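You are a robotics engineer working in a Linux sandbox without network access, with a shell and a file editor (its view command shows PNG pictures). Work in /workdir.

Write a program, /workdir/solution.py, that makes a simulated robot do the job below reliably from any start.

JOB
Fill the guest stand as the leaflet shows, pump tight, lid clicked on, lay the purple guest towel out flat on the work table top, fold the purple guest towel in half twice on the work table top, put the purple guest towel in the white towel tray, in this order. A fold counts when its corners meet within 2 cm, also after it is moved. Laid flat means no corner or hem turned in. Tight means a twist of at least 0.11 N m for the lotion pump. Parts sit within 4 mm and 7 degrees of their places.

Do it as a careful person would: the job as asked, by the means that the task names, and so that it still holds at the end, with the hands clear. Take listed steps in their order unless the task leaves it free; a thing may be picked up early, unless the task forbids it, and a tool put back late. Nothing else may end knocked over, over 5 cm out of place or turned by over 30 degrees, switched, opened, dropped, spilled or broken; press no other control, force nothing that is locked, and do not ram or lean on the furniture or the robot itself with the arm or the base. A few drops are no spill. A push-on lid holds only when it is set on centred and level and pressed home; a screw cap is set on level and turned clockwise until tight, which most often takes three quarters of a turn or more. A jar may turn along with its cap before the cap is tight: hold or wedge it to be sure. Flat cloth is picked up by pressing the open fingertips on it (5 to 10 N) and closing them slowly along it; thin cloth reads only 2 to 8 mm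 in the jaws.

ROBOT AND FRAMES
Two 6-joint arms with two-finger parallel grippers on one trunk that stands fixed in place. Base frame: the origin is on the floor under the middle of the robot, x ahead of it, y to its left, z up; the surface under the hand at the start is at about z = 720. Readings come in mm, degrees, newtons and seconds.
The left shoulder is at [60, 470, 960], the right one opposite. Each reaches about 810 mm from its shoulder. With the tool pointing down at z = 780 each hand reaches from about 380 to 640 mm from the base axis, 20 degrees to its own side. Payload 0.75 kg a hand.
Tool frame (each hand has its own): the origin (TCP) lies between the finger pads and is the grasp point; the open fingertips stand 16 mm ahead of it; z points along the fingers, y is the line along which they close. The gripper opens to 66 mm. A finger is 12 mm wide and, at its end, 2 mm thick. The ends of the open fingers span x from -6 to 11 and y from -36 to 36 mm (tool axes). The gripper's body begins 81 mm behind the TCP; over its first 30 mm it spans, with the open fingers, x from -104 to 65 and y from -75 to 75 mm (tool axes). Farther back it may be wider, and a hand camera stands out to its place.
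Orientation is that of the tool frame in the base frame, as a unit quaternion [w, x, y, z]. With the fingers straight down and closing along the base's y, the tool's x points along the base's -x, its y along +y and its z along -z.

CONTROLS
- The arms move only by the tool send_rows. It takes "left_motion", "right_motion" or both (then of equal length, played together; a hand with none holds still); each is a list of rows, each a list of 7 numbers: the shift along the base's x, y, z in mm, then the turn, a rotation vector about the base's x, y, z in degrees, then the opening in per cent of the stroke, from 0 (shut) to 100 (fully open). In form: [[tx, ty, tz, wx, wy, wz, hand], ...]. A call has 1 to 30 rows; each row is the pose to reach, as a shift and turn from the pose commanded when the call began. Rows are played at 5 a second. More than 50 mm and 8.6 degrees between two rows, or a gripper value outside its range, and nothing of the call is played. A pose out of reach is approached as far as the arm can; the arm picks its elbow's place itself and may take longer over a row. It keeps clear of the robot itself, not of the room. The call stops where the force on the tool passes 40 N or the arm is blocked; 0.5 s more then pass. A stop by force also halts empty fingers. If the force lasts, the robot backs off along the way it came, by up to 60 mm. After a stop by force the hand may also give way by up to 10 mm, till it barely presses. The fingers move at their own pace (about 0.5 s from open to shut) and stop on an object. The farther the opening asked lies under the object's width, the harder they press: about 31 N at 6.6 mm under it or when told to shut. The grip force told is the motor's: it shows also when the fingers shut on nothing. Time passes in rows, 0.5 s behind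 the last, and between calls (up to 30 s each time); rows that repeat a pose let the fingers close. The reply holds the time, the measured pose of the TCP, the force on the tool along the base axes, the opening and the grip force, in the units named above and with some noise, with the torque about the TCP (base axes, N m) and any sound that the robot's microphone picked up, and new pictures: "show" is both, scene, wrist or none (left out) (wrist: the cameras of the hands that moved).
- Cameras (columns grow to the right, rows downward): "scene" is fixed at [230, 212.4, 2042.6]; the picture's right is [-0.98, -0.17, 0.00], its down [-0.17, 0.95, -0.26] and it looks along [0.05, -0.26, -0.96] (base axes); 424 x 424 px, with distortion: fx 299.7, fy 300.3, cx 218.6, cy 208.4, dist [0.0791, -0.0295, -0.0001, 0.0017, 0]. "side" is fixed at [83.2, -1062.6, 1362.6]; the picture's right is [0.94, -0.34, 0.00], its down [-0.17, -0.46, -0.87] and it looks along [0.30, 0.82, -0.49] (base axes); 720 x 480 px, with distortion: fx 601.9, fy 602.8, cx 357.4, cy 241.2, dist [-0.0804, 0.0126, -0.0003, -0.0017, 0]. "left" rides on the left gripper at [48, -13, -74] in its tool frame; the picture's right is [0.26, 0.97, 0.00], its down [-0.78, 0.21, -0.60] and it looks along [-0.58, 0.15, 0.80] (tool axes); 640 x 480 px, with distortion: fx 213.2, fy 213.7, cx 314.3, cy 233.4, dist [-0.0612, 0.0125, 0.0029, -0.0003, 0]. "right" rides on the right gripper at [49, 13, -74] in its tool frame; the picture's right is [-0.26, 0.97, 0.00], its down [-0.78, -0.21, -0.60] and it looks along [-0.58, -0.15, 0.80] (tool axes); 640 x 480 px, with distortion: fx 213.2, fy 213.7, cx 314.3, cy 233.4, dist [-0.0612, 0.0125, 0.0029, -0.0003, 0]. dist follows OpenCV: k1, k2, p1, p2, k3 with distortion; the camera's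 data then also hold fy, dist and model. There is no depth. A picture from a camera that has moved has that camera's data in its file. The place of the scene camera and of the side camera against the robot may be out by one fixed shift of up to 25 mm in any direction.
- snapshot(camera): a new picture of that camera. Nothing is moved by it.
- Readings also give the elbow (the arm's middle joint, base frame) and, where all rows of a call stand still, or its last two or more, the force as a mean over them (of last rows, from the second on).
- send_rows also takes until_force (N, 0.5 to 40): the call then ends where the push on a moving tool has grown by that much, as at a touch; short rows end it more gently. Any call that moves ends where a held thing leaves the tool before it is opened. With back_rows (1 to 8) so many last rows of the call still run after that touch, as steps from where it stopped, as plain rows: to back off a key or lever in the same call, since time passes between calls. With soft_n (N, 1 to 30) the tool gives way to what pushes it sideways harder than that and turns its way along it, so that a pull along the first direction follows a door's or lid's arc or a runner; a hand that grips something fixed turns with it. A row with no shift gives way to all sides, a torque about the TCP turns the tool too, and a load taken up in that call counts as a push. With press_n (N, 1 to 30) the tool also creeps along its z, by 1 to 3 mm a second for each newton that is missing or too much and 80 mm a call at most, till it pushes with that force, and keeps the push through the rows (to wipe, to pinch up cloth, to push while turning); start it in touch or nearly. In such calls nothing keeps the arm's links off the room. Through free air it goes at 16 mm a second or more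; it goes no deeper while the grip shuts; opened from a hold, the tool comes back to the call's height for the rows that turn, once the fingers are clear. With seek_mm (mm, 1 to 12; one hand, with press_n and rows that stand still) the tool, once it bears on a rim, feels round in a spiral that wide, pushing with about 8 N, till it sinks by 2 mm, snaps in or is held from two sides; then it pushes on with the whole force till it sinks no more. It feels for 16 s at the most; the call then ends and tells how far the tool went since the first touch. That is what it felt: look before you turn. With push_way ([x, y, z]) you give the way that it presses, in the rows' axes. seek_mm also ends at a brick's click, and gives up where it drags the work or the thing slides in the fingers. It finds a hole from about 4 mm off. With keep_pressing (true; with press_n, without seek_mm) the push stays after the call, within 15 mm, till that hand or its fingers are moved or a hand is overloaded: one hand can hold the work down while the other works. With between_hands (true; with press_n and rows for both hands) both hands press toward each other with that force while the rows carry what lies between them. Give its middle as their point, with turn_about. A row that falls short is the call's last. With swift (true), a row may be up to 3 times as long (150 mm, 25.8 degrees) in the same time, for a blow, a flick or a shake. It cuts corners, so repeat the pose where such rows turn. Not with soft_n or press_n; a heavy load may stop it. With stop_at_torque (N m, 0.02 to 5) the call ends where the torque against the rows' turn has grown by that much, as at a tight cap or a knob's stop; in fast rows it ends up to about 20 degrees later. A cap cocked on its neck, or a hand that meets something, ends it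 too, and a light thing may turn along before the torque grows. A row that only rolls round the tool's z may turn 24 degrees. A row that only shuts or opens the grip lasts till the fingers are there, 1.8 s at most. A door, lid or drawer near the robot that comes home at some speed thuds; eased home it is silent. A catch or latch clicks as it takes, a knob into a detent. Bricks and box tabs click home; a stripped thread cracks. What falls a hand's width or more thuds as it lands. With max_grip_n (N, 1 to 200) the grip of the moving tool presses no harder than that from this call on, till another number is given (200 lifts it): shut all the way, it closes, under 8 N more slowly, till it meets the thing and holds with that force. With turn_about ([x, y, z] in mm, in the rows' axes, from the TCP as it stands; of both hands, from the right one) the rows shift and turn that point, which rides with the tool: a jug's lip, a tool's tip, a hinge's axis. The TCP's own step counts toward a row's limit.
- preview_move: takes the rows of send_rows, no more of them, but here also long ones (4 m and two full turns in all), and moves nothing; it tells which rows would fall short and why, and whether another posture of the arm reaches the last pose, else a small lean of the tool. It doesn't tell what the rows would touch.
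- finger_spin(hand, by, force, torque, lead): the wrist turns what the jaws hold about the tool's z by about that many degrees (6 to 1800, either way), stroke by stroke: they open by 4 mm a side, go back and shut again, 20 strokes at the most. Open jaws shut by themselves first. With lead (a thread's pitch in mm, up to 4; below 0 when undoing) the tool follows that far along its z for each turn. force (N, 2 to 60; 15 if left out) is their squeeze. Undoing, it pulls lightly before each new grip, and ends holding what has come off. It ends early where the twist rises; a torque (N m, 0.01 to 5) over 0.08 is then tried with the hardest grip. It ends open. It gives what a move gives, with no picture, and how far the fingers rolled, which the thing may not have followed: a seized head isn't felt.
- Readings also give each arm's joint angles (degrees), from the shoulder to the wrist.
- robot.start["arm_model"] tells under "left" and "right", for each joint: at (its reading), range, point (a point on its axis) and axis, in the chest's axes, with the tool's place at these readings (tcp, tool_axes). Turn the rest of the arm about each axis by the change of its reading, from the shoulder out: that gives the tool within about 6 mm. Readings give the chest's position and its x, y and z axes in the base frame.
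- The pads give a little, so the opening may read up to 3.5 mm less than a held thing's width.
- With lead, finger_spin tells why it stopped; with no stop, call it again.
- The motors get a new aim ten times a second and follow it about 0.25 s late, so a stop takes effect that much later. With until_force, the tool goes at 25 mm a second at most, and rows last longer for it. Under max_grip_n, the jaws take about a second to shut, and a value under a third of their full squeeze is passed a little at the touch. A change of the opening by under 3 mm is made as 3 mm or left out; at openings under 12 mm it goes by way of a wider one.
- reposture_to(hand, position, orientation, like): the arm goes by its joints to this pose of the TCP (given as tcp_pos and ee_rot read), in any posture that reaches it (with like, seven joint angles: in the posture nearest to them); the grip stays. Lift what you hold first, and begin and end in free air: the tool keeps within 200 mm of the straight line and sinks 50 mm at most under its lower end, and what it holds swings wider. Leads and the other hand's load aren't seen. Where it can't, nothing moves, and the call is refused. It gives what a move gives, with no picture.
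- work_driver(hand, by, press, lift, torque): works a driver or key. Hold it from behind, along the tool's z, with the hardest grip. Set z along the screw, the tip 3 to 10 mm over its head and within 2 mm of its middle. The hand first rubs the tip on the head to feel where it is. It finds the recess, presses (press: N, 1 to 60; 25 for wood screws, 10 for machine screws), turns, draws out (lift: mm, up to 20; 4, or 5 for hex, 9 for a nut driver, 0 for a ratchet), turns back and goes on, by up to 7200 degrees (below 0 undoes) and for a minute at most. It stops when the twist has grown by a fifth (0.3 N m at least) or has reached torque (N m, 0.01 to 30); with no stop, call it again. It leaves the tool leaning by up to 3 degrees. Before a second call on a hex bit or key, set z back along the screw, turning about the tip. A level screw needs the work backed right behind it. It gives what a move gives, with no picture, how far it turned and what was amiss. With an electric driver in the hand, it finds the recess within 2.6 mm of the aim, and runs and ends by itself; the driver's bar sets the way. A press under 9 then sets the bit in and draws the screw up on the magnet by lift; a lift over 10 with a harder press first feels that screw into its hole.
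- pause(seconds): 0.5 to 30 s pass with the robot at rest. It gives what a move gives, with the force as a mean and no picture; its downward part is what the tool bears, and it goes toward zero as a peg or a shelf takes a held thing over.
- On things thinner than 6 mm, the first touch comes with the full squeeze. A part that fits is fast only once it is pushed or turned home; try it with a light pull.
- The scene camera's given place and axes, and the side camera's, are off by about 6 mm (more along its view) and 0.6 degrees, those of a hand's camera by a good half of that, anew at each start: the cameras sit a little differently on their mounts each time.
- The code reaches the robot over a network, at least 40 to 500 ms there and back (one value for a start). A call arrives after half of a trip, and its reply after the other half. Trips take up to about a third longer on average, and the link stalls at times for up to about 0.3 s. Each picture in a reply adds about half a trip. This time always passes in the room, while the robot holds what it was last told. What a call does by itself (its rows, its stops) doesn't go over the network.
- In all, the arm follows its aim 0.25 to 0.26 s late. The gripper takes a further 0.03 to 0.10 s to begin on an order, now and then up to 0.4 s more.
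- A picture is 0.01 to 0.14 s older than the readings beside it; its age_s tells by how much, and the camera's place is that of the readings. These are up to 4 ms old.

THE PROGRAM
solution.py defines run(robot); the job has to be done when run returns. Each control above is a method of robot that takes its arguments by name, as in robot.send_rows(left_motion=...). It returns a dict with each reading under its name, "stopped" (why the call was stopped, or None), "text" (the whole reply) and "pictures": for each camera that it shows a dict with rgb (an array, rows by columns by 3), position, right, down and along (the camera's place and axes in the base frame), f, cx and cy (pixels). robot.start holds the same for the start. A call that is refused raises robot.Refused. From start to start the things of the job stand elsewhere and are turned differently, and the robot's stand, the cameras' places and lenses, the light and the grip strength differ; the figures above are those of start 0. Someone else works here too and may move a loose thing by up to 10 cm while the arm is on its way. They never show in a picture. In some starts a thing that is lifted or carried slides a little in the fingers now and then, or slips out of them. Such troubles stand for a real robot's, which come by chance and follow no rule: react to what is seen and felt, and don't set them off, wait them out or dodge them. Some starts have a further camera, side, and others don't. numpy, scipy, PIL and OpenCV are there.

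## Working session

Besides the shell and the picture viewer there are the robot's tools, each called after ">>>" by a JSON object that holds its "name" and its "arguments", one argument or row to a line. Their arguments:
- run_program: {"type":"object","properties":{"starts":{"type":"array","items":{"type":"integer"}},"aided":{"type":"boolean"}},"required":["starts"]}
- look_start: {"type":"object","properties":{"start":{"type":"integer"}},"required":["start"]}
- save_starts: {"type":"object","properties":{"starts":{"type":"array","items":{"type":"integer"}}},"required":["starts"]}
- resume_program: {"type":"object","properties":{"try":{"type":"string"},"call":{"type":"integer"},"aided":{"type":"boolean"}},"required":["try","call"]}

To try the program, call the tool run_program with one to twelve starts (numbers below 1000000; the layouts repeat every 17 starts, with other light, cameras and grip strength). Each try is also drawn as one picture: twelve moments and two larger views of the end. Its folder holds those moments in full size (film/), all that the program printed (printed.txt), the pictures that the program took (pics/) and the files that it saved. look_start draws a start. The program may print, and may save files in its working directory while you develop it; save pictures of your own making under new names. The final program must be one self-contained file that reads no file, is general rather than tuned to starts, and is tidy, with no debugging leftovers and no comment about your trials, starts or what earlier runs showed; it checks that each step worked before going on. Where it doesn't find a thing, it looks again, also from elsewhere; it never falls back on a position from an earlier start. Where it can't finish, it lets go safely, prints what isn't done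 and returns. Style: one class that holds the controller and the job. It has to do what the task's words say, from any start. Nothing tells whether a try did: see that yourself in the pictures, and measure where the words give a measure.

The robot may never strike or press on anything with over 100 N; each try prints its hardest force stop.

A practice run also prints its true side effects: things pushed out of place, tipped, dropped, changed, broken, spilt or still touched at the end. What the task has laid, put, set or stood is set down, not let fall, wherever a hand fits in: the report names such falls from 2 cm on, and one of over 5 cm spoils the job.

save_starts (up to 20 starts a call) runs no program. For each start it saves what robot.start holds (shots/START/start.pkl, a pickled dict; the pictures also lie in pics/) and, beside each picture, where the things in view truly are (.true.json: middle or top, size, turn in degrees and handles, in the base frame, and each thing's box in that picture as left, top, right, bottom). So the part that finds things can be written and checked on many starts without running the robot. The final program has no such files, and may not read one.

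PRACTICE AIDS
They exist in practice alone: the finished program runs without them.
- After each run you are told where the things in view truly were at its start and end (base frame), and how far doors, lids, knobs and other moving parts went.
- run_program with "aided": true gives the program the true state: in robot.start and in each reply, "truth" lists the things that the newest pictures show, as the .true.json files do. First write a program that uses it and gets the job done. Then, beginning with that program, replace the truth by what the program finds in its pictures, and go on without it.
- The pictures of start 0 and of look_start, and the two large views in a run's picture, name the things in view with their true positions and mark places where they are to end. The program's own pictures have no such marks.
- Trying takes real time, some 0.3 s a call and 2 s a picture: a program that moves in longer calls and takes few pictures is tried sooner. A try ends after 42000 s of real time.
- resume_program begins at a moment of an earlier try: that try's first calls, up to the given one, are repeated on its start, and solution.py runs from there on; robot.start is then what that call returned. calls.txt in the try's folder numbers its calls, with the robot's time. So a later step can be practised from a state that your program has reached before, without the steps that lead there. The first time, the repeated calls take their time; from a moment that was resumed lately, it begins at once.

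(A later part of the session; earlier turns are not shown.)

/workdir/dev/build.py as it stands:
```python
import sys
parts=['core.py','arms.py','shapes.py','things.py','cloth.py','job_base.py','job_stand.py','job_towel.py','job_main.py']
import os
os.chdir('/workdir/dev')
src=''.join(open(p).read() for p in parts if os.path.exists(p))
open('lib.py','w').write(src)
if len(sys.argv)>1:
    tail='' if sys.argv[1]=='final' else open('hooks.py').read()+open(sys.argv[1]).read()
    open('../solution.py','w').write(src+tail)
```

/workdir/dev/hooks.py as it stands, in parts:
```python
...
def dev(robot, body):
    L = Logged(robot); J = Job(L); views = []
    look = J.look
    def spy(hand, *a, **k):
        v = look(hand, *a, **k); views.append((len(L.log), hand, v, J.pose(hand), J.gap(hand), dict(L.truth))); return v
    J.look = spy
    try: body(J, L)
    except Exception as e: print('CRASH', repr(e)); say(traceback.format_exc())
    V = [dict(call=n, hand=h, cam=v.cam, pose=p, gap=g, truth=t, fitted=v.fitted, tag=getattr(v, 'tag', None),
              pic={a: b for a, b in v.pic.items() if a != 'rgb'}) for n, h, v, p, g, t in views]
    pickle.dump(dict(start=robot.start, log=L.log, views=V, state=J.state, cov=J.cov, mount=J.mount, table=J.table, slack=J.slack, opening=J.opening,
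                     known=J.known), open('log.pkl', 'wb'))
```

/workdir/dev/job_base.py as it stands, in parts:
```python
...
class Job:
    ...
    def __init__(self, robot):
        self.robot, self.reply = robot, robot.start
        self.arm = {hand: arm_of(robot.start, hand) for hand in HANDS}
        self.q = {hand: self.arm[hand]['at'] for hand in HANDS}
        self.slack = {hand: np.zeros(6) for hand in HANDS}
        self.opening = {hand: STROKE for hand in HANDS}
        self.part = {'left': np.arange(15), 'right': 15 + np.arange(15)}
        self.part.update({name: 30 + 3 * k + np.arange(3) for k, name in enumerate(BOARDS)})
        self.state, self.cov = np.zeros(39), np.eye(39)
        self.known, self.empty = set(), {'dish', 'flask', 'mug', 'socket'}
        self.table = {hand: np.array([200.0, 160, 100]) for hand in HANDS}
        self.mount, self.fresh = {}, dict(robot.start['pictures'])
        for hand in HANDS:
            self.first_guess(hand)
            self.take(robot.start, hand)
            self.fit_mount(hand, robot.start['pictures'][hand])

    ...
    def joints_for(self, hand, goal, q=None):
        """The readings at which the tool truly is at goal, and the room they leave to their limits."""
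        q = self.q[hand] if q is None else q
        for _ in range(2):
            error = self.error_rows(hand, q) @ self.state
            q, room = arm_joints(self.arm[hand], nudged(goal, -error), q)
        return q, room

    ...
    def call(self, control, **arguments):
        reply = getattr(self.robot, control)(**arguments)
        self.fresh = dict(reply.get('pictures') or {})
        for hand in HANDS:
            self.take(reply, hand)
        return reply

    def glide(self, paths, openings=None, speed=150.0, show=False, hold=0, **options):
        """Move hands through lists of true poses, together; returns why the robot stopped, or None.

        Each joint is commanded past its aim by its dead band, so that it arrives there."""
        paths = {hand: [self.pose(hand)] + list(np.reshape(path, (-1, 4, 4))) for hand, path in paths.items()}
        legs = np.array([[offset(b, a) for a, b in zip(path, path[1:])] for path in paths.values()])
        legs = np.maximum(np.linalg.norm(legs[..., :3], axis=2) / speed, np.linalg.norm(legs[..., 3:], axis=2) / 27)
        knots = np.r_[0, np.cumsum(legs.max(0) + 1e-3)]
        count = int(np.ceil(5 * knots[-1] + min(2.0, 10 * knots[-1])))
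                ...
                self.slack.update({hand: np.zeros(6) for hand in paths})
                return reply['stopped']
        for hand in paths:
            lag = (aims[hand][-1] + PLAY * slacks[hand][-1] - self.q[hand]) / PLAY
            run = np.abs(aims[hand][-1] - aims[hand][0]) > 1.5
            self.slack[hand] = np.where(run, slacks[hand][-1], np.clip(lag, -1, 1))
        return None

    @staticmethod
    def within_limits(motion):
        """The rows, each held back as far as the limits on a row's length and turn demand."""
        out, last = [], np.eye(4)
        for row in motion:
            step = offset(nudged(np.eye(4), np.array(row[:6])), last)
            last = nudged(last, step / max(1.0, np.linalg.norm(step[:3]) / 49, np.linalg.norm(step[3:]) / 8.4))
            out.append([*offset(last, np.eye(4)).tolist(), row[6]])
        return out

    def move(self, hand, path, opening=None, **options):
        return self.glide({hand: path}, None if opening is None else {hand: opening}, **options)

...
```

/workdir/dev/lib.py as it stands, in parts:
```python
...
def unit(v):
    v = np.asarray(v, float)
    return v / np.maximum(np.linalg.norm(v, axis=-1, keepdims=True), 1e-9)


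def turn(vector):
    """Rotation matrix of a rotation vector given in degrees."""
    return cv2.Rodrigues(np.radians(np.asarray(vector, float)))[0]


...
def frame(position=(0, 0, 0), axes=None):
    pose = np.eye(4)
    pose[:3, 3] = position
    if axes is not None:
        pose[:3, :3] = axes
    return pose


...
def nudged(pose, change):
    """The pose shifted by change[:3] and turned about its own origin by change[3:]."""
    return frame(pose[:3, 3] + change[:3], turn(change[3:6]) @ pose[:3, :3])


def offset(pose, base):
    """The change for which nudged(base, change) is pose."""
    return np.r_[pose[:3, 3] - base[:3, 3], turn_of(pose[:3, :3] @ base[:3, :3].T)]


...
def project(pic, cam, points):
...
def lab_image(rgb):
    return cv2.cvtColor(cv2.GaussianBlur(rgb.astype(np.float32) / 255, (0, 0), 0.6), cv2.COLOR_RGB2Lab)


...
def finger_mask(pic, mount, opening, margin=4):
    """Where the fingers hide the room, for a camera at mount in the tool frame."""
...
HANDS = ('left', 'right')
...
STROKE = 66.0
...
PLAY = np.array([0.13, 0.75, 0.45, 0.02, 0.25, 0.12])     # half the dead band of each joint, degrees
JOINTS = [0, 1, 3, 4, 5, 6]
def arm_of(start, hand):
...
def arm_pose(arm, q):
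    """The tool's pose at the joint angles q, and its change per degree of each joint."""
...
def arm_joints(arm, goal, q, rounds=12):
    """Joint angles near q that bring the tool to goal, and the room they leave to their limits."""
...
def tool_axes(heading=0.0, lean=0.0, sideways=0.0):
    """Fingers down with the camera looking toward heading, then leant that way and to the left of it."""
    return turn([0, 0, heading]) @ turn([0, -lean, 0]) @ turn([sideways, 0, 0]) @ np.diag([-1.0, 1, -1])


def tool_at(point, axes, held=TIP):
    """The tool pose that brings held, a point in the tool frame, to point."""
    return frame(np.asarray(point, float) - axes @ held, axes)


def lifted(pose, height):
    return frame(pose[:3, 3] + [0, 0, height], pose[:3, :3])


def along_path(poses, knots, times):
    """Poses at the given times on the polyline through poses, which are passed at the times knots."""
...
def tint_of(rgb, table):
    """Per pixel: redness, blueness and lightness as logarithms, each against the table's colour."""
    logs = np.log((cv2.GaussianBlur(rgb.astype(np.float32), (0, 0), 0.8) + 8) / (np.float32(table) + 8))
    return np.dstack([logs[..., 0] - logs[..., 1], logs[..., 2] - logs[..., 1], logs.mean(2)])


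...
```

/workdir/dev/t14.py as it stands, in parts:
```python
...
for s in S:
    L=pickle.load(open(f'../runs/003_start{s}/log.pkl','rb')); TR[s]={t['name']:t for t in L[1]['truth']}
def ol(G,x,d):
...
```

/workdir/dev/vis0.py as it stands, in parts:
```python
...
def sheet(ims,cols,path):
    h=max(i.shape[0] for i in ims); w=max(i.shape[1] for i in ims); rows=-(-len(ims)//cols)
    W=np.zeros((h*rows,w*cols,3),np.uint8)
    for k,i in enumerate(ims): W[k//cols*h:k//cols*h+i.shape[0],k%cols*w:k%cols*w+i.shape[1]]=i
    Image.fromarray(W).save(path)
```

>>> {"name": "run_program", "arguments": {
  "starts": [0,4],
  "aided": true
}}

```text
start 0: the program ran to its end; ended at 125 s after 99 calls; force stops 0; side effects: none; picture: runs/007_start0/film.png
truly, at the start (base frame, mm): guest stand middle [510.0, -390.0, 745.0], turned -90.0 degrees; round soap dish middle [369.0, -325.0, 739.0], turned -94.0 degrees; round rose soap middle [304.0, -321.0, 736.0], turned -94.0 degrees; tooth mug middle [365.0, -398.0, 763.0], turned -94.0 degrees; guest toothbrush middle [263.0, -408.0, 736.0], turned -4.0 degrees; lotion flask middle [301.0, -378.0, 763.0], turned -94.0 degrees; cotton wool pot middle [302.0, -439.0, 745.0], turned -94.0 degrees; lotion pump middle [351.0, -479.0, 759.0], turned -94.0 degrees; wooden pot lid middle [478.0, -442.0, 756.0], turned -90.0 degrees; purple guest towel middle [426.0, -70.0, 739.0], its own corners [[344.0, 19.0, 724.0], [419.0, -93.0, 723.0], [344.0, -180.0, 723.0], [556.0, -42.0, 723.0]], 30% lying open; work table top top [600.0, -38.0, 720.0], turned -90.0 degrees; guest towel tray top [456.0, 278.0, 725.0], turned -85.0 degrees; toiletries tray middle [317.0, -397.0, 745.0], turned -94.0 degrees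; white towel tray middle [456.0, 278.0, 735.0], turned -85.0 degrees
truly, at the end (base frame, mm): guest stand middle [510.0, -390.0, 745.0], turned -90.0 degrees; round soap dish middle [369.0, -325.0, 739.0], turned -94.0 degrees; round rose soap middle [304.0, -321.0, 736.0], turned -94.0 degrees; tooth mug middle [365.0, -398.0, 763.0], turned -94.0 degrees; guest toothbrush middle [263.0, -408.0, 736.0], turned -4.0 degrees; lotion flask middle [301.0, -378.0, 763.0], turned -94.0 degrees; cotton wool pot middle [302.0, -439.0, 745.0], turned -94.0 degrees; lotion pump middle [351.0, -479.0, 759.0], turned -94.0 degrees; wooden pot lid middle [478.0, -442.0, 756.0], turned -90.0 degrees; purple guest towel middle [426.0, -70.0, 739.0], its own corners [[344.0, 19.0, 724.0], [419.0, -93.0, 723.0], [344.0, -180.0, 723.0], [556.0, -42.0, 723.0]], 30% lying open; work table top top [600.0, -38.0, 720.0], turned -90.0 degrees; guest towel tray top [456.0, 278.0, 725.0], turned -85.0 degrees; toiletries tray middle [317.0, -397.0, 745.0], turned -94.0 degrees; white towel tray middle [456.0, 278.0, 735.0], turned -85.0 degrees; guest stand leaflet middle [872.0, -249.0, 853.0], turned -94.0 degrees

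start 4: the program ran to its end; ended at 131 s after 100 calls; force stops 0; side effects: none; picture: runs/007_start4/film.png
truly, at the start (base frame, mm): guest stand middle [460.0, -390.0, 745.0], turned -90.0 degrees; round soap dish middle [309.0, -333.0, 739.0], turned -85.0 degrees; round rose soap middle [244.0, -338.0, 736.0], turned -85.0 degrees; tooth mug middle [316.0, -406.0, 763.0], turned -85.0 degrees; guest toothbrush middle [217.0, -432.0, 736.0], turned 5.0 degrees; lotion flask middle [250.0, -395.0, 763.0], turned -85.0 degrees; cotton wool pot middle [260.0, -455.0, 745.0], turned -85.0 degrees; lotion pump middle [314.0, -488.0, 759.0], turned -85.0 degrees; wooden pot lid middle [428.0, -442.0, 756.0], turned -90.0 degrees; purple guest towel middle [376.0, -70.0, 739.0], its own corners [[294.0, 19.0, 724.0], [369.0, -93.0, 723.0], [294.0, -180.0, 723.0], [506.0, -42.0, 723.0]], 30% lying open; work table top top [550.0, -38.0, 720.0], turned -90.0 degrees; guest towel tray top [352.0, 260.0, 725.0], turned -85.0 degrees; toiletries tray middle [268.0, -412.0, 745.0], turned -85.0 degrees; white towel tray middle [352.0, 260.0, 735.0], turned -85.0 degrees
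truly, at the end (base frame, mm): guest stand middle [460.0, -390.0, 745.0], turned -90.0 degrees; round soap dish middle [309.0, -333.0, 739.0], turned -85.0 degrees; round rose soap middle [244.0, -338.0, 736.0], turned -85.0 degrees; tooth mug middle [316.0, -406.0, 763.0], turned -85.0 degrees; guest toothbrush middle [217.0, -432.0, 736.0], turned 5.0 degrees; lotion flask middle [250.0, -395.0, 763.0], turned -85.0 degrees; cotton wool pot middle [260.0, -455.0, 745.0], turned -85.0 degrees; lotion pump middle [314.0, -488.0, 759.0], turned -85.0 degrees; wooden pot lid middle [428.0, -442.0, 756.0], turned -90.0 degrees; purple guest towel middle [376.0, -70.0, 739.0], its own corners [[294.0, 19.0, 724.0], [369.0, -93.0, 723.0], [294.0, -180.0, 723.0], [506.0, -42.0, 723.0]], 30% lying open; work table top top [550.0, -38.0, 720.0], turned -90.0 degrees; guest towel tray top [352.0, 260.0, 725.0], turned -85.0 degrees; white towel tray middle [352.0, 260.0, 735.0], turned -85.0 degrees; toiletries tray middle [268.0, -412.0, 745.0], turned -85.0 degrees; guest stand leaflet middle [780.0, -200.0, 853.0], turned -102.0 degrees
```

```bash
cd /workdir/dev; sed 's/np.float64//g; s/{.*//' ../runs/007_start0/log.txt | tail -24; sed 's/np.float64//g; s/{.*//' ../runs/007_start4/log.txt | tail -8
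cat > lg.py <<'E'
from lib import *
from dv import show,sheet,pickle,json,glob,Image,bundle,marks
def load(run):
    d=f'/workdir/runs/{run}'; L=pickle.load(open(d+'/log.pkl','rb'))
    for v in L['views']:
        f=f"{d}/pics/{v['call']:03d}_{v['hand']}.png"; v['pic']['rgb']=np.array(Image.open(f).convert('RGB'))
    return L
def view_of(L,v):
    h=v['hand']; return SimpleNamespace(pic=v['pic'],cam=v['cam'],lab=lab_image(v['pic']['rgb']),hidden=finger_mask(v['pic'],L['mount'][h],v['gap']),hand=h,tint=tint_of(v['pic']['rgb'],L['table'][h]))
def closeup(pic,cam,c,S,n=250,up=(0,0,1)):
    a=unit(c-cam[:3,3]); r=unit(np.cross(a,up)); dn=np.cross(a,r)
    g=np.linspace(-S,S,n); P=c+g[None,:,None]*r+g[:,None,None]*dn
    return cv2.remap(pic['rgb'],project(pic,cam,P).astype(np.float32),None,cv2.INTER_CUBIC)
def label(im,t): 
    im=np.ascontiguousarray(im); cv2.putText(im,str(t),(2,12),0,.45,(0,0,0),3); cv2.putText(im,str(t),(2,12),0,.45,(255,255,255)); return im
E
cat > t17.py <<'E'
from lg import *
L=load('007_start0'); V=L['views']
for k,v in enumerate(V): print(k,v['tag'],end='; ')
sheet([label(cv2.resize(V[k]['pic']['rgb'][:330,100:560],None,fx=1.08,fy=1.08),k) for k in (9,11,13,15,16,18,20,21,26)],3,'../v/a.png')
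E
python3 t17.py
```

```text
right [ 357.8 -317.8  815. ] 0 0 None [ 0.1 -1.3 -1.1] [-0.6  0.5  0.1] [-0.7  0.5  0.2] [-0.1 -0.4 -0. ] [ 0.2 -0.1 -0. ] 
right [ 358.8 -390.8  825. ] 0 0 None [1.2 0.7 2.7] [-1.2 -0.1 -2.1] [-0.7  0.1 -0.8] [ 1.1 -1.2  0.8] [-0.1 -0.3 -0.1] 
right [ 358.8 -390.8  810. ] 0 0 None [-0.4 -0.1 -1.2] [-0.   0.6  1.4] [-0.7  0.4  0.4] [ 0.6  0.4 -0. ] [ 0.   0.2 -0.2] 
right [ 293.8 -374.8  815. ] 0 0 None [ 2.7 -0.9  4. ] [-1.4  0.  -2.4] [-0.7  1.   0.2] [0.7 0.4 0.2] [ 0.1 -0.2 -0.3] 
right [ 298.8 -435.8  815. ] 0 0 None [ 0.8  1.6 -0. ] [-0.  -1.   0.5] [-1.7  0.  -2.2] [-0.7 -0.6  0.8] [-0.1 -0.1 -0.3] 
right [ 350.8 -472.8  810. ] 0 0 None [-1.  -0.2 -2.2] [ 1.  -0.   1.8] [0.9 0.  0.7] [-1.1 -0.1 -0.8] [-0.   0.4  0.1] 
right [ 350.8 -472.8  830. ] 90 0 None [1.7 0.6 2.3] [1.  0.9 0.2] 
right [ 350.8 -542.8  790. ] 90 25 None [5.6 0.6 0.5] [0.8 0.9 1. ] [-0.9 -0.7 -0.7] [-0.3 -0.6 -0.2] [-0.   0.1  0.2] 
right [ 350.8 -542.8  760. ] 90 40 None [-0.8  0.1 -0.5] [ 1.2 -0.2  0.6] [ 0.   0.5 -0.3] [-0.4 -0.1  0.6] [-0.3 -0.2  0.1] 
right [ 290.8 -542.8  760. ] 90 40 None [2.4 0.2 2.4] [-2.1  0.7 -1. ] [-2.3  1.  -1.1] [ 0.5 -1.3  0.5] [-0.3 -0.  -0.1] 
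right [ 290.8 -512.8  850. ] 90 0 None [ 0.1 -1.4  0.4] [-0.2  0.2  0.5] 
right [ 310.8 -392.8  860. ] 0 0 None [ 0.2 -3.1 -2.6] [-0.8  1.8  0.1] 
right [ 330.8 -242.8  850. ] -90 0 None [-0.4 -1.7 -1.6] [-1.9  0.8  0.1] 
right [ 330.8 -242.8  780. ] -90 35 None [-0.2 -0.3  1. ] [-0.5 -0.2 -0.7] [-0.3  0.1  0.3] [-0.3 -0.8 -0.8] [-0.2  0.   0.1] 
right [ 330.8 -242.8  850. ] -90 0 None [0.9 1.3 1.6] [ 0.2  0.1 -0.8] 
right [ 503.1 -398.1  860. ] 0 0 None [-2.   3.7 -4.4] [ 0.4  2.5 -0.1] 
right [ 531.1 -401.1  830. ] 0 0 None [-0.9  0.  -0.7] [-0.1 -0.5 -0.3] [ 0.8 -0.8 -0.1] [ 0.3 -0.8 -1.3] [-0.1 -0.   0.1] 
right [ 531.1 -401.1  790. ] 0 0 None [ 0.3 -0.2  2.4] [ 0.   0.4 -0.4] [-0.1  0.8 -0.5] [ 0.3 -0.3 -0.6] [ 0.1  0.  -0.2] 
right [ 471.1 -450.1  790. ] 0 0 None [0.3 0.4 1.2] [-0.   0.8  0.3] [-0.7 -0.8 -1. ] [ 1.3 -1.2  0.9] [-0.1  0.  -0.4] 
right [ 469.1 -356.1  790. ] 0 0 None [-0.9 -0.9 -0.8] [ 0.6 -0.6  0.3] [0.6 0.5 0.7] [-1.   1.  -1.8] [ 0.1  0.1 -0.1] 
right [ 469.1 -356.1  770. ] 0 0 None [-2.4  0.2 -1.4] [-1.4 -0.9 -0.7] [-0.7 -0.9 -0.1] [ 1.6  0.1 -0.2] [ 0.1 -0.2 -0.1] 
right [ 533.1 -328.1  775. ] 0 0 None [-0.7  0.1 -3. ] [ 0.2  1.1 -0.2] [0.8 0.7 0.8] [0.4 0.4 1.1] [ 0.1 -0.1 -0.1] 
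[  -0.5    0.3   -0.5    1.3   -0.     0.7   -1.2    0.8    0.     0.2    0.1   -0.2    0.1   -0.1   -0.     0.6   -0.3    0.3   -4.4   -1.4   -1.5   -7.2    6.7   -1.2   -0.2   -0.3   -0.3   -0.2
   -0.    -0.1  506.5 -393.3   -0.9  313.8 -397.    -5.   457.1  276.7    4.7]
right [ 490.6 -388.8  830. ] 0 0 None [-1.4  1.4 -0.3] [ 2.  -1.8 -0.1] [ 0.6 -1.8 -1.1] [ 0.2  0.2 -1. ] [-0.  -0.2 -0.1] 
right [ 490.6 -388.8  790. ] 0 0 None [-0.8 -0.4  0.5] [ 0.7  0.2 -0.2] [0.1 1.5 0.2] [ 0.   0.4 -0.1] [ 0.2  0.1 -0.1] 
right [ 430.6 -437.8  790. ] 0 0 None [0.4 0.5 3. ] [-1.8 -0.4 -0.7] [-0.9 -0.7 -1.1] [ 1.8 -0.1  0.8] [-0.1 -0.3 -0.1] 
right [ 428.6 -343.8  790. ] 0 0 None [ 1.5 -0.5  0.6] [ 0.9  0.  -0.2] [-0.5 -0.4 -0.2] [-0.5 -0.4 -0.3] [-0.  -0.  -0.1] 
right [ 428.6 -343.8  770. ] 0 0 None [-1.2 -0.   0.3] [-1.4 -1.4 -1. ] [-1.7 -2.7 -1.1] [-0.3  0.2 -0. ] [-0.2 -0.  -0.1] 
right [ 492.6 -315.8  775. ] 0 0 None [-1.7 -0.4 -4.1] [0.1 1.4 0. ] [0.2 1.3 1.4] [-0.   0.7  1. ] [ 0. -0. -0.] 
[   0.7    0.2    0.1   -3.5    0.6   -4.    -0.2   -5.3    0.2    0.1    0.3   -0.1    0.1    0.    -0.     0.    -0.5    0.3    0.     2.8   -1.     9.4    3.3   -3.1    0.     0.3   -0.9   -0.
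   -0.    -0.1  459.5 -386.8   -0.1  267.8 -407.7    4.8  349.3  259.6    5.3]Traceback (most recent call last):
  File "/workdir/dev/t17.py", line 2, in <module>
    L=load('007_start0'); V=L['views']
  File "/workdir/dev/lg.py", line 6, in load
    f=f"{d}/pics/{v['call']:03d}_{v['hand']}.png"; v['pic']['rgb']=np.array(Image.open(f).convert('RGB'))
                                                                            ~~~~~~~~~~^^^
    fp = builtins.open(filename, "rb")
FileNotFoundError: [Errno 2] No such file or directory: '/workdir/runs/007_start0/pics/004_left.png'
```

View /workdir/v/a.png

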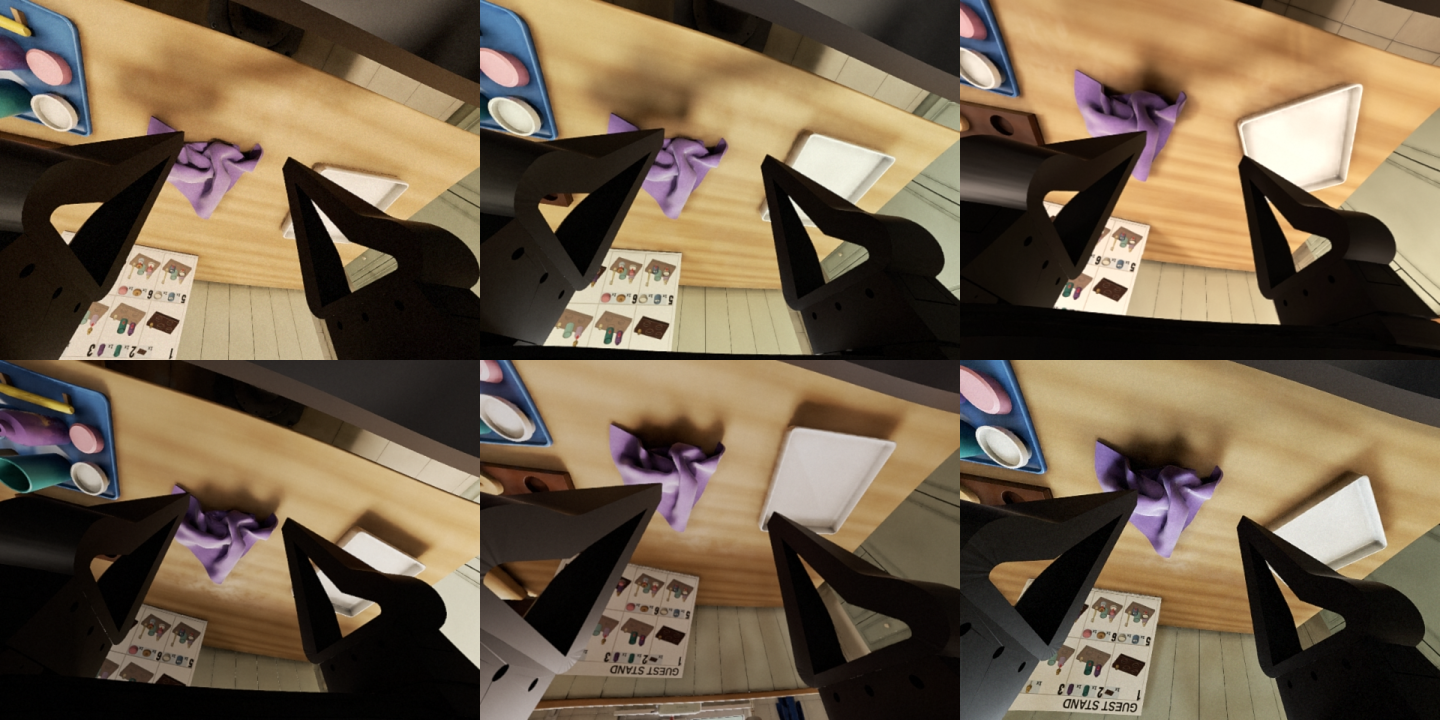

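```bash
cd /workdir/dev; ls ../runs/007_start0/pics | grep png | tr '\n' ' '; python3 - <<'E'
import pickle
L=pickle.load(open('../runs/007_start0/log.pkl','rb'))
print([v['call'] for v in L['views']]); print([(i+1,l['name'][:4]) for i,l in enumerate(L['log'][:30])])
E
```

```text
000_left.png 000_right.png 000_scene.png 000_side.png 001_right.png 002_right.png 003_left.png 005_left.png 006_left.png 007_left.png 009_left.png 010_left.png 012_left.png 013_left.png 015_left.png 016_right.png 018_right.png 019_right.png 024_right.png 025_right.png 030_right.png 031_right.png 035_right.png 036_right.png 041_right.png 042_right.png 047_right.png 048_right.png 053_right.png 054_right.png 056_right.png 060_right.png 061_right.png 066_right.png 067_right.png 072_right.png 073_right.png 074_right.png 076_right.png 077_right.png 082_right.png 083_right.png 084_right.png 086_right.png 090_right.png 091_right.png 096_right.png 097_right.png 102_right.png 103_right.png 107_right.png 108_right.png 113_right.png 114_right.png 118_right.png [1, 2, 3, 4, 5, 6, 7, 8, 9, 10, 11, 12, 13, 18, 23, 28, 33, 38, 43, 44, 49, 54, 59, 60, 61, 62, 67, 68, 69, 74, 79, 84, 89, 94, 99]
[(1, 'send'), (2, 'send'), (3, 'send'), (4, 'send'), (5, 'send'), (6, 'send'), (7, 'send'), (8, 'send'), (9, 'send'), (10, 'send'), (11, 'send'), (12, 'send'), (13, 'send'), (14, 'send'), (15, 'send'), (16, 'send'), (17, 'send'), (18, 'snap'), (19, 'send'), (20, 'send'), (21, 'send'), (22, 'send'), (23, 'snap'), (24, 'send'), (25, 'send'), (26, 'send'), (27, 'send'), (28, 'snap'), (29, 'send'), (30, 'send')]
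```

```bash
cd /workdir/dev; python3 - <<'E'
s=open('lg.py').read()
a=s.index('def load'); b=s.index('def view_of')
s=s[:a]+'''def load(run):
    d=f'/workdir/runs/{run}'; L=pickle.load(open(d+'/log.pkl','rb'))
    F={c:sorted(glob.glob(f'{d}/pics/*_{c}.png'),key=lambda f:int(f.split('/')[-1].split('_')[0])) for c in('left','right','scene','side')}
    n={c:sum(1 for l in L['log'] if c in l['reply']['pictures']) for c in F}; F={c:F[c][len(F[c])-n[c]:] for c in F}
    for l in L['log']:
        for c,p in l['reply']['pictures'].items(): p['rgb']=np.array(Image.open(F[c].pop(0)).convert('RGB'))
    for v in L['views']:
        ls=[l for l in L['log'][:v['call']] if v['hand'] in l['reply']['pictures']]
        v['pic']=(ls[-1]['reply'] if ls else L['start'])['pictures'][v['hand']]
    return L
'''+s[b:]
open('lg.py','w').write(s)
E
python3 t17.py
```

```text
0 None; 1 None; 2 None; 3 None; 4 white; 5 white; 6 white; 7 white; 8 white; 9 towel; 10 None; 11 towel; 12 None; 13 items; 14 items; 15 items; 16 items; 17 items; 18 items; 19 items; 20 items; 21 items; 22 items; 23 items; 24 items; 25 items; 26 items; 27 items; 28 None; 29 stand; 30 stand; 31 stand; 32 stand; 33 stand; 34 stand; 
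```

View /workdir/v/a.png

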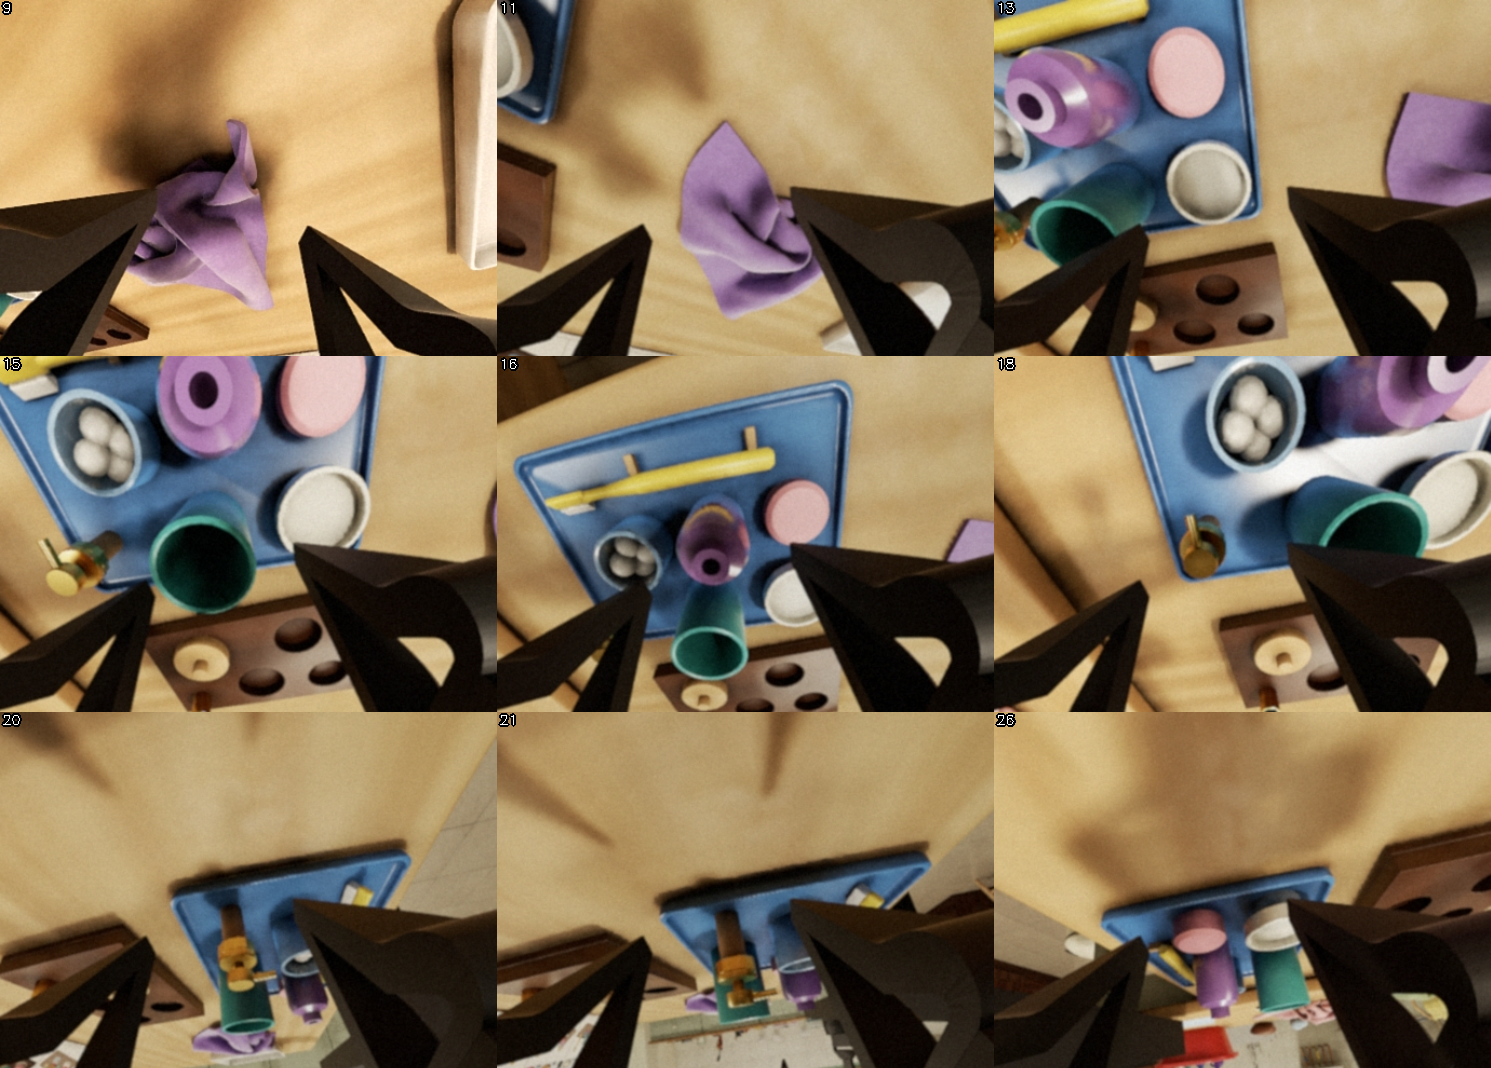

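```bash
cd /workdir/dev; cat > t18.py <<'E'
from lg import *
for run in ('007_start0','007_start4'):
    L=pickle.load(open(f'../runs/{run}/log.pkl','rb')); st=L['start']; arm=arm_of(st,'right')
    def rd(r): w,x,y,z=r['right_ee_rot']; return frame(r['right_tcp_pos'],Rotation.from_quat([x,y,z,w]).as_matrix())
    C=frame([355.8,-372.5,1046],tool_axes()); C=frame(rd(st)[:3,3],tool_axes()); c=arm['at']; q=c; rows=[]
    for l in L['log']:
        if 'right_motion' not in l['args']: continue
        m=l['args']['right_motion']; C=nudged(C,np.array(m[-1][:6])); r=l['reply']
        q1=arm_joints(arm,rd(r),np.array(r['right_joint angles'])[JOINTS])[0]; c1=arm_joints(arm,C,q1)[0]
        rows.append((len(m),c1-c,q1-q,c1-q1,q1)); c,q=c1,q1
    np.set_printoptions(precision=2,suppress=True,linewidth=200)
    if run[-1]=='0':
        for n,dc,dq,e,q1 in rows[8:24]+rows[-24:]: print('%2d'%n,*['| %6.2f %6.2f %5.2f'%(dc[j],dq[j],e[j]) for j in (0,1,2,4)])
    A=np.array([np.r_[dc,dq,e] for n,dc,dq,e,q1 in rows[8:]])
    for j in range(6):
        dq=A[:,6+j]; e=A[:,12+j]; f=lambda m:'%.2f+-%.2f(%d)'%(e[m].mean(),e[m].std(),m.sum()) if m.any() else '-'
        print(run,j,'big up',f(dq>1.5),'big down',f(dq<-1.5),'small up',f((dq>.1)&(dq<1.5)),'small down',f((dq<-.1)&(dq>-1.5)))
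E
python3 t18.py
```

```text
 5 | -12.00 -11.95 -0.13 |  -6.16  -4.99 -0.70 |   5.34   4.23  0.46 |   0.40   0.63 -0.59
 2 |   0.25  -0.02  0.14 |   1.81   0.67  0.45 |   0.23   0.29  0.40 |  -0.49  -0.24 -0.84
 1 |   0.10   0.03  0.20 |  -1.49  -0.17 -0.88 |  -0.40  -0.10  0.11 |  -0.05   0.15 -1.05
 1 |   0.06  -0.06  0.33 |  -0.19  -0.33 -0.74 |   0.40   0.06  0.46 |  -0.19  -0.35 -0.89
 2 |   0.08   0.17  0.24 |   3.75   2.62  0.39 |   0.71   0.70  0.47 |  -2.86  -2.72 -1.03
 1 |  -0.25  -0.03  0.01 |  -1.70  -0.56 -0.75 |   0.01   0.15  0.33 |  -0.02  -0.10 -0.95
 1 |  -0.06   0.02 -0.07 |   1.49   0.17  0.57 |  -0.90   0.02 -0.58 |   0.49   0.06 -0.52
 1 |  -0.08  -0.07 -0.07 |   0.17   0.36  0.38 |  -0.15  -0.43 -0.30 |   0.05   0.30 -0.78
 5 |   7.04   6.35  0.62 | -10.83 -10.14 -0.31 |  12.88  11.99  0.59 |  -3.19  -2.62 -1.36
 2 |   0.46   0.69  0.39 |   2.15   0.96  0.88 |   0.27   0.59  0.27 |  -0.38  -0.86 -0.88
 2 |  -0.26   0.19 -0.06 |  -1.51  -0.37 -0.26 |  -0.87  -0.27 -0.33 |   0.48   0.52 -0.93
 1 |  -0.41  -0.41 -0.05 |   0.68   0.00  0.42 |  -0.02   0.00 -0.36 |  -0.39  -0.32 -1.00
 5 | -13.65 -13.25 -0.45 |  -2.25  -1.37 -0.46 |   2.97   1.84  0.78 |  -0.68  -0.28 -1.39
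 1 |  -0.34  -0.55 -0.24 |  -0.15  -0.25 -0.36 |   0.19   0.18  0.78 |  -0.01   0.10 -1.51
 1 |   0.26  -0.03  0.05 |   1.41   0.36  0.69 |  -0.01   0.32  0.45 |  -0.10  -0.47 -1.14
 2 |   0.25   0.24  0.06 |  -1.42  -0.59 -0.15 |  -0.88  -0.14 -0.30 |   0.50   0.38 -1.02
 4 |  -1.09  -1.16 -0.08 |   5.75   5.69 -0.10 |  -4.62  -4.49 -0.18 |  -3.98  -3.49 -1.27
 1 |   0.25   0.03  0.14 |   0.07   0.05 -0.09 |  -0.27  -0.17 -0.29 |   0.65   0.03 -0.65
 1 |   0.05  -0.00  0.19 |   0.02   0.15 -0.21 |  -0.10  -0.31 -0.08 |   0.11   0.18 -0.72
 1 |   0.05  -0.00  0.25 |  -1.48   0.01 -1.70 |   0.87   0.23  0.55 |  -0.34  -0.24 -0.82
 4 |   0.01   0.02  0.24 |   5.02   3.26  0.05 |   2.01   1.94  0.62 |  -5.84  -5.54 -1.13
 1 |   0.01   0.11  0.14 |   0.40   0.46 -0.01 |  -1.10  -0.24 -0.23 |   0.59   0.13 -0.67
 1 |  -0.26  -0.16  0.04 |  -0.93   0.10 -1.04 |   0.41  -0.17  0.34 |  -0.09   0.23 -1.00
 1 |   0.16  -0.03  0.23 |  -0.55  -0.05 -1.54 |   0.46   0.12  0.68 |  -0.38  -0.27 -1.11
 5 |  -5.72  -5.42 -0.07 | -10.02 -10.09 -1.47 |  18.37  18.37  0.68 |  -8.36  -8.33 -1.15
 1 |  -0.02   0.04 -0.14 |   1.60   0.01  0.12 |   0.10   0.23  0.55 |  -0.15  -0.37 -0.92
 1 |  -0.07  -0.21  0.00 |   0.13   0.21  0.04 |  -0.90  -0.08 -0.27 |   0.49   0.22 -0.65
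 1 |   0.26  -0.00  0.26 |  -1.23   0.01 -1.20 |  -0.09  -0.48  0.12 |  -0.02   0.35 -1.02
 6 |  12.66  12.64  0.28 |   2.91   1.44  0.27 |  -3.04  -2.22 -0.71 |   1.46   0.63 -0.20
 1 |   0.03  -0.01  0.32 |   0.10   0.14  0.22 |  -0.38  -0.53 -0.56 |   0.36   0.50 -0.34
 1 |   0.04   0.18  0.18 |  -0.63   0.06 -0.48 |   0.90  -0.22  0.55 |  -0.50   0.28 -1.11
 1 |  -0.26  -0.06 -0.02 |  -0.86   0.04 -1.37 |   0.36   0.53  0.38 |  -0.42  -0.65 -0.88
 2 |  -0.06   0.02 -0.10 |   3.76   2.24  0.15 |   0.35   0.61  0.12 |  -2.76  -2.80 -0.85
 2 |  -0.08  -0.19  0.01 |   0.08   0.11  0.11 |  -0.89  -0.42 -0.36 |   0.78   0.53 -0.60
 1 |   0.26  -0.01  0.28 |  -0.62  -0.02 -0.49 |  -0.09  -0.09 -0.36 |  -0.50  -0.00 -1.10
 1 |   0.12   0.05  0.35 |  -0.33   0.12 -0.93 |   0.07  -0.22 -0.07 |  -0.25  -0.38 -0.98
 5 |   1.28   1.50  0.13 |  11.20  10.34 -0.07 | -20.96 -20.60 -0.44 |  11.13  10.62 -0.47
 2 |  -0.24  -0.00 -0.11 |  -1.76  -0.12 -1.71 |  -0.13  -0.38 -0.19 |   0.20   0.45 -0.72
 1 |  -0.15  -0.14 -0.12 |  -0.21  -0.40 -1.52 |   0.91   0.57  0.16 |  -0.50  -0.79 -0.42
 1 |  -0.01  -0.00 -0.12 |   1.47   0.08 -0.13 |  -0.85  -0.24 -0.45 |   0.51   0.51 -0.43
007_start0 0 big up 0.31+-0.16(6) big down -0.22+-0.13(9) small up 0.14+-0.13(12) small down -0.12+-0.14(11)
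007_start0 1 big up 0.23+-0.25(12) big down -0.81+-0.36(7) small up 0.20+-0.49(18) small down -0.66+-0.50(14)
007_start0 2 big up 0.63+-0.14(8) big down -0.35+-0.20(10) small up 0.40+-0.16(18) small down -0.15+-0.26(23)
007_start0 3 big up 0.62+-0.12(3) big down -0.10+-0.32(3) small up -0.04+-0.14(14) small down -0.06+-0.27(21)
007_start0 4 big up -0.71+-0.29(9) big down -1.15+-0.15(9) small up -0.75+-0.25(24) small down -0.90+-0.21(18)
007_start0 5 big up 0.33+-0.40(7) big down -0.49+-0.46(10) small up 0.07+-0.38(17) small down -0.22+-0.45(13)
007_start4 0 big up 0.00+-0.08(6) big down -0.21+-0.11(9) small up 0.02+-0.16(11) small down -0.20+-0.12(11)
007_start4 1 big up 0.32+-0.22(13) big down -0.45+-0.46(8) small up 0.54+-0.30(17) small down -0.76+-0.51(13)
007_start4 2 big up 0.43+-0.12(8) big down -0.45+-0.19(10) small up 0.22+-0.15(19) small down -0.38+-0.21(19)
007_start4 3 big up 0.52+-0.04(3) big down -0.14+-0.17(3) small up -0.01+-0.28(20) small down 0.01+-0.24(24)
007_start4 4 big up -0.51+-0.39(8) big down -0.92+-0.21(8) small up -0.65+-0.34(18) small down -0.84+-0.23(24)
007_start4 5 big up 0.00+-0.31(6) big down -0.08+-0.31(11) small up 0.06+-0.43(20) small down -0.10+-0.42(18)
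```

```bash
cd /workdir/dev; python3 - <<'E'
s=open('job_base.py').read()
a=s.index('    def glide('); b=s.index('    @staticmethod\n    def within_limits')
s=s[:a]+'''    def glide(self, paths, openings=None, speed=150.0, show=False, **options):
        """Move hands through lists of true poses, together; returns why the robot stopped, or None.

        While a joint moves it is commanded past its aim by its dead band, so that it keeps up."""
        paths = {hand: [self.pose(hand)] + list(np.reshape(path, (-1, 4, 4))) for hand, path in paths.items()}
        legs = np.array([[offset(b, a) for a, b in zip(path, path[1:])] for path in paths.values()])
        legs = np.maximum(np.linalg.norm(legs[..., :3], axis=2) / speed, np.linalg.norm(legs[..., 3:], axis=2) / 27)
        knots = np.r_[0, np.cumsum(legs.max(0) + 1e-3)]
        count = int(np.ceil(5 * knots[-1] + min(2.0, 10 * knots[-1])))
        pace = np.minimum(np.minimum(np.arange(count) + 1, count - np.arange(count)), 3.0)
        times = knots[-1] * np.cumsum(pace) / pace.sum()
        commands, sizes = {}, dict(self.opening)
        for hand, path in paths.items():
            qs, lead = [self.q[hand]], [np.zeros(6)]
            for pose in along_path(path, knots, times):
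                qs.append(self.joints_for(hand, pose, qs[-1])[0])
                lead.append(np.clip(lead[-1] + (qs[-1] - qs[-2]) / 0.08, -1, 1))
            aims = np.r_[qs + PLAY * lead, [qs[-1] + PLAY * lead[-1]] * self.HOLD, [qs[-1]]]
            commands[hand] = [arm_pose(self.arm[hand], q)[0] for q in aims]
        self.opening.update(openings or {})
        total = len(aims) - 1
        for rows in np.array_split(np.arange(1, total + 1), -(-total // 28)):
            motions = {}
            for hand in paths:
                size = np.interp(rows, [0, count], [sizes[hand], self.opening[hand]]) * 100 / STROKE
                motions[hand + '_motion'] = self.rows_for([commands[hand][k] for k in np.r_[rows[0] - 1, rows]], size)
            reply = self.call('send_rows', show='wrist' if show and rows[-1] == total else 'none', **motions, **options)
            if reply['stopped']:
                return reply['stopped']
        return None

    @staticmethod
    def rows_for(poses, sizes):
        """Rows that lead from the first pose through the others, within the limits on a row's length and turn."""
        rows, last = [], poses[0]
        for pose, size in zip(poses[1:], sizes):
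            step = offset(pose, last)
            last = nudged(last, step / max(1.0, np.linalg.norm(step[:3]) / 49, np.linalg.norm(step[3:]) / 8.4))
            rows.append([*offset(last, poses[0]).tolist(), float(size)])
        return rows

'''+s[s.index('    def move(self'):]
s=s.replace("        self.slack = {hand: np.zeros(6) for hand in HANDS}\n","").replace("    DRIFT =","    HOLD = 1\n    DRIFT =")
open('job_base.py','w').write(s)
s=open('hooks.py').read().replace(" slack=J.slack,",""); open('hooks.py','w').write(s)
E
cat > e2.py <<'E'
def body(J, L):
    global PLAY
    rng = np.random.default_rng(1); P0 = PLAY.copy(); out = []
    for hold, k in ((0, 1.0), (1, 1.0), (1, 0.7), (0, 0.0)):
        J.HOLD = hold; PLAY = P0 * k
        for i in range(7):
            goal = tool_at(np.array([470, -380, 860]) + rng.uniform(-1, 1, 3) * [70, 60, 20], tool_axes(rng.uniform(-20, 20)))
            E = []
            for j in range(4):
                J.move('right', goal, speed=150 if j == 0 else 40); E.append(np.r_[offset(J.pose('right'), goal), J.q['right'] - J.joints_for('right', goal)[0]])
            J.call('pause', seconds=2); E.append(np.r_[offset(J.pose('right'), goal), J.q['right'] - J.joints_for('right', goal)[0]])
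            goal = lifted(goal, -15); J.move('right', goal, speed=40); E.append(np.r_[offset(J.pose('right'), goal), J.q['right'] - J.joints_for('right', goal)[0]])
            out.append(E)
    pickle.dump(np.array(out), open('e.pkl', 'wb'))
def run(robot): dev(robot, body)
E
python3 build.py e2.py
```

```text
(no output)
```

>>> {"name": "run_program", "arguments": {
  "starts": [0,5]
}}

```text
start 0: the program ran to its end; ended at 0 s after 0 calls; force stops 0; side effects: none; picture: runs/008_start0/film.png
truly, at the start (base frame, mm): guest stand middle [510.0, -390.0, 745.0], turned -90.0 degrees; round soap dish middle [369.0, -325.0, 739.0], turned -94.0 degrees; round rose soap middle [304.0, -321.0, 736.0], turned -94.0 degrees; tooth mug middle [365.0, -398.0, 763.0], turned -94.0 degrees; guest toothbrush middle [263.0, -408.0, 736.0], turned -4.0 degrees; lotion flask middle [301.0, -378.0, 763.0], turned -94.0 degrees; cotton wool pot middle [302.0, -439.0, 745.0], turned -94.0 degrees; lotion pump middle [351.0, -479.0, 759.0], turned -94.0 degrees; wooden pot lid middle [478.0, -442.0, 756.0], turned -90.0 degrees; purple guest towel middle [426.0, -70.0, 739.0], its own corners [[344.0, 19.0, 724.0], [419.0, -93.0, 723.0], [344.0, -180.0, 723.0], [556.0, -42.0, 723.0]], 30% lying open; work table top top [600.0, -38.0, 720.0], turned -90.0 degrees; guest towel tray top [456.0, 278.0, 725.0], turned -85.0 degrees; toiletries tray middle [317.0, -397.0, 745.0], turned -94.0 degrees; white towel tray middle [456.0, 278.0, 735.0], turned -85.0 degrees
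truly, at the end (base frame, mm): guest stand middle [510.0, -390.0, 745.0], turned -90.0 degrees; round soap dish middle [369.0, -325.0, 739.0], turned -94.0 degrees; round rose soap middle [304.0, -321.0, 736.0], turned -94.0 degrees; tooth mug middle [365.0, -398.0, 763.0], turned -94.0 degrees; guest toothbrush middle [263.0, -408.0, 736.0], turned -4.0 degrees; lotion flask middle [301.0, -378.0, 763.0], turned -94.0 degrees; cotton wool pot middle [302.0, -439.0, 745.0], turned -94.0 degrees; lotion pump middle [351.0, -479.0, 759.0], turned -94.0 degrees; wooden pot lid middle [478.0, -442.0, 756.0], turned -90.0 degrees; purple guest towel middle [426.0, -70.0, 739.0], its own corners [[344.0, 19.0, 724.0], [419.0, -93.0, 723.0], [344.0, -180.0, 723.0], [556.0, -42.0, 723.0]], 30% lying open; work table top top [600.0, -38.0, 720.0], turned -90.0 degrees; guest towel tray top [456.0, 278.0, 725.0], turned -85.0 degrees; toiletries tray middle [317.0, -397.0, 745.0], turned -94.0 degrees; white towel tray middle [456.0, 278.0, 735.0], turned -85.0 degrees
CRASH ValueError('all the input arrays must have same number of dimensions, but the array at index 0 has 2 dimension(s) and the array at index 1 has 1 dimension(s)')

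start 5: the program ran to its end; ended at 0 s after 0 calls; force stops 0; side effects: none; picture: runs/008_start5/film.png
truly, at the start (base frame, mm): guest stand middle [460.0, -390.0, 745.0], turned -90.0 degrees; round soap dish middle [325.0, -315.0, 739.0], turned -90.0 degrees; round rose soap middle [260.0, -315.0, 736.0], turned -90.0 degrees; tooth mug middle [326.0, -388.0, 763.0], turned -90.0 degrees; guest toothbrush middle [225.0, -406.0, 736.0], turned 0.0 degrees; lotion flask middle [261.0, -372.0, 763.0], turned -90.0 degrees; cotton wool pot middle [266.0, -433.0, 745.0], turned -90.0 degrees; lotion pump middle [318.0, -470.0, 759.0], turned -90.0 degrees; wooden pot lid middle [428.0, -442.0, 756.0], turned -90.0 degrees; purple guest towel middle [376.0, -70.0, 739.0], its own corners [[294.0, 19.0, 724.0], [369.0, -93.0, 723.0], [294.0, -180.0, 723.0], [506.0, -42.0, 723.0]], 30% lying open; work table top top [550.0, -38.0, 720.0], turned -90.0 degrees; guest towel tray top [403.0, 285.0, 725.0], turned -123.0 degrees; toiletries tray middle [278.0, -390.0, 745.0], turned -90.0 degrees; white towel tray middle [403.0, 285.0, 735.0], turned -123.0 degrees
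truly, at the end (base frame, mm): guest stand middle [460.0, -390.0, 745.0], turned -90.0 degrees; round soap dish middle [325.0, -315.0, 739.0], turned -90.0 degrees; round rose soap middle [260.0, -315.0, 736.0], turned -90.0 degrees; tooth mug middle [326.0, -388.0, 763.0], turned -90.0 degrees; guest toothbrush middle [225.0, -406.0, 736.0], turned 0.0 degrees; lotion flask middle [261.0, -372.0, 763.0], turned -90.0 degrees; cotton wool pot middle [266.0, -433.0, 745.0], turned -90.0 degrees; lotion pump middle [318.0, -470.0, 759.0], turned -90.0 degrees; wooden pot lid middle [428.0, -442.0, 756.0], turned -90.0 degrees; purple guest towel middle [376.0, -70.0, 739.0], its own corners [[294.0, 19.0, 724.0], [369.0, -93.0, 723.0], [294.0, -180.0, 723.0], [506.0, -42.0, 723.0]], 30% lying open; work table top top [550.0, -38.0, 720.0], turned -90.0 degrees; guest towel tray top [403.0, 285.0, 725.0], turned -123.0 degrees; toiletries tray middle [278.0, -390.0, 745.0], turned -90.0 degrees; white towel tray middle [403.0, 285.0, 735.0], turned -123.0 degrees
CRASH ValueError('all the input arrays must have same number of dimensions, but the array at index 0 has 2 dimension(s) and the array at index 1 has 1 dimension(s)')
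```

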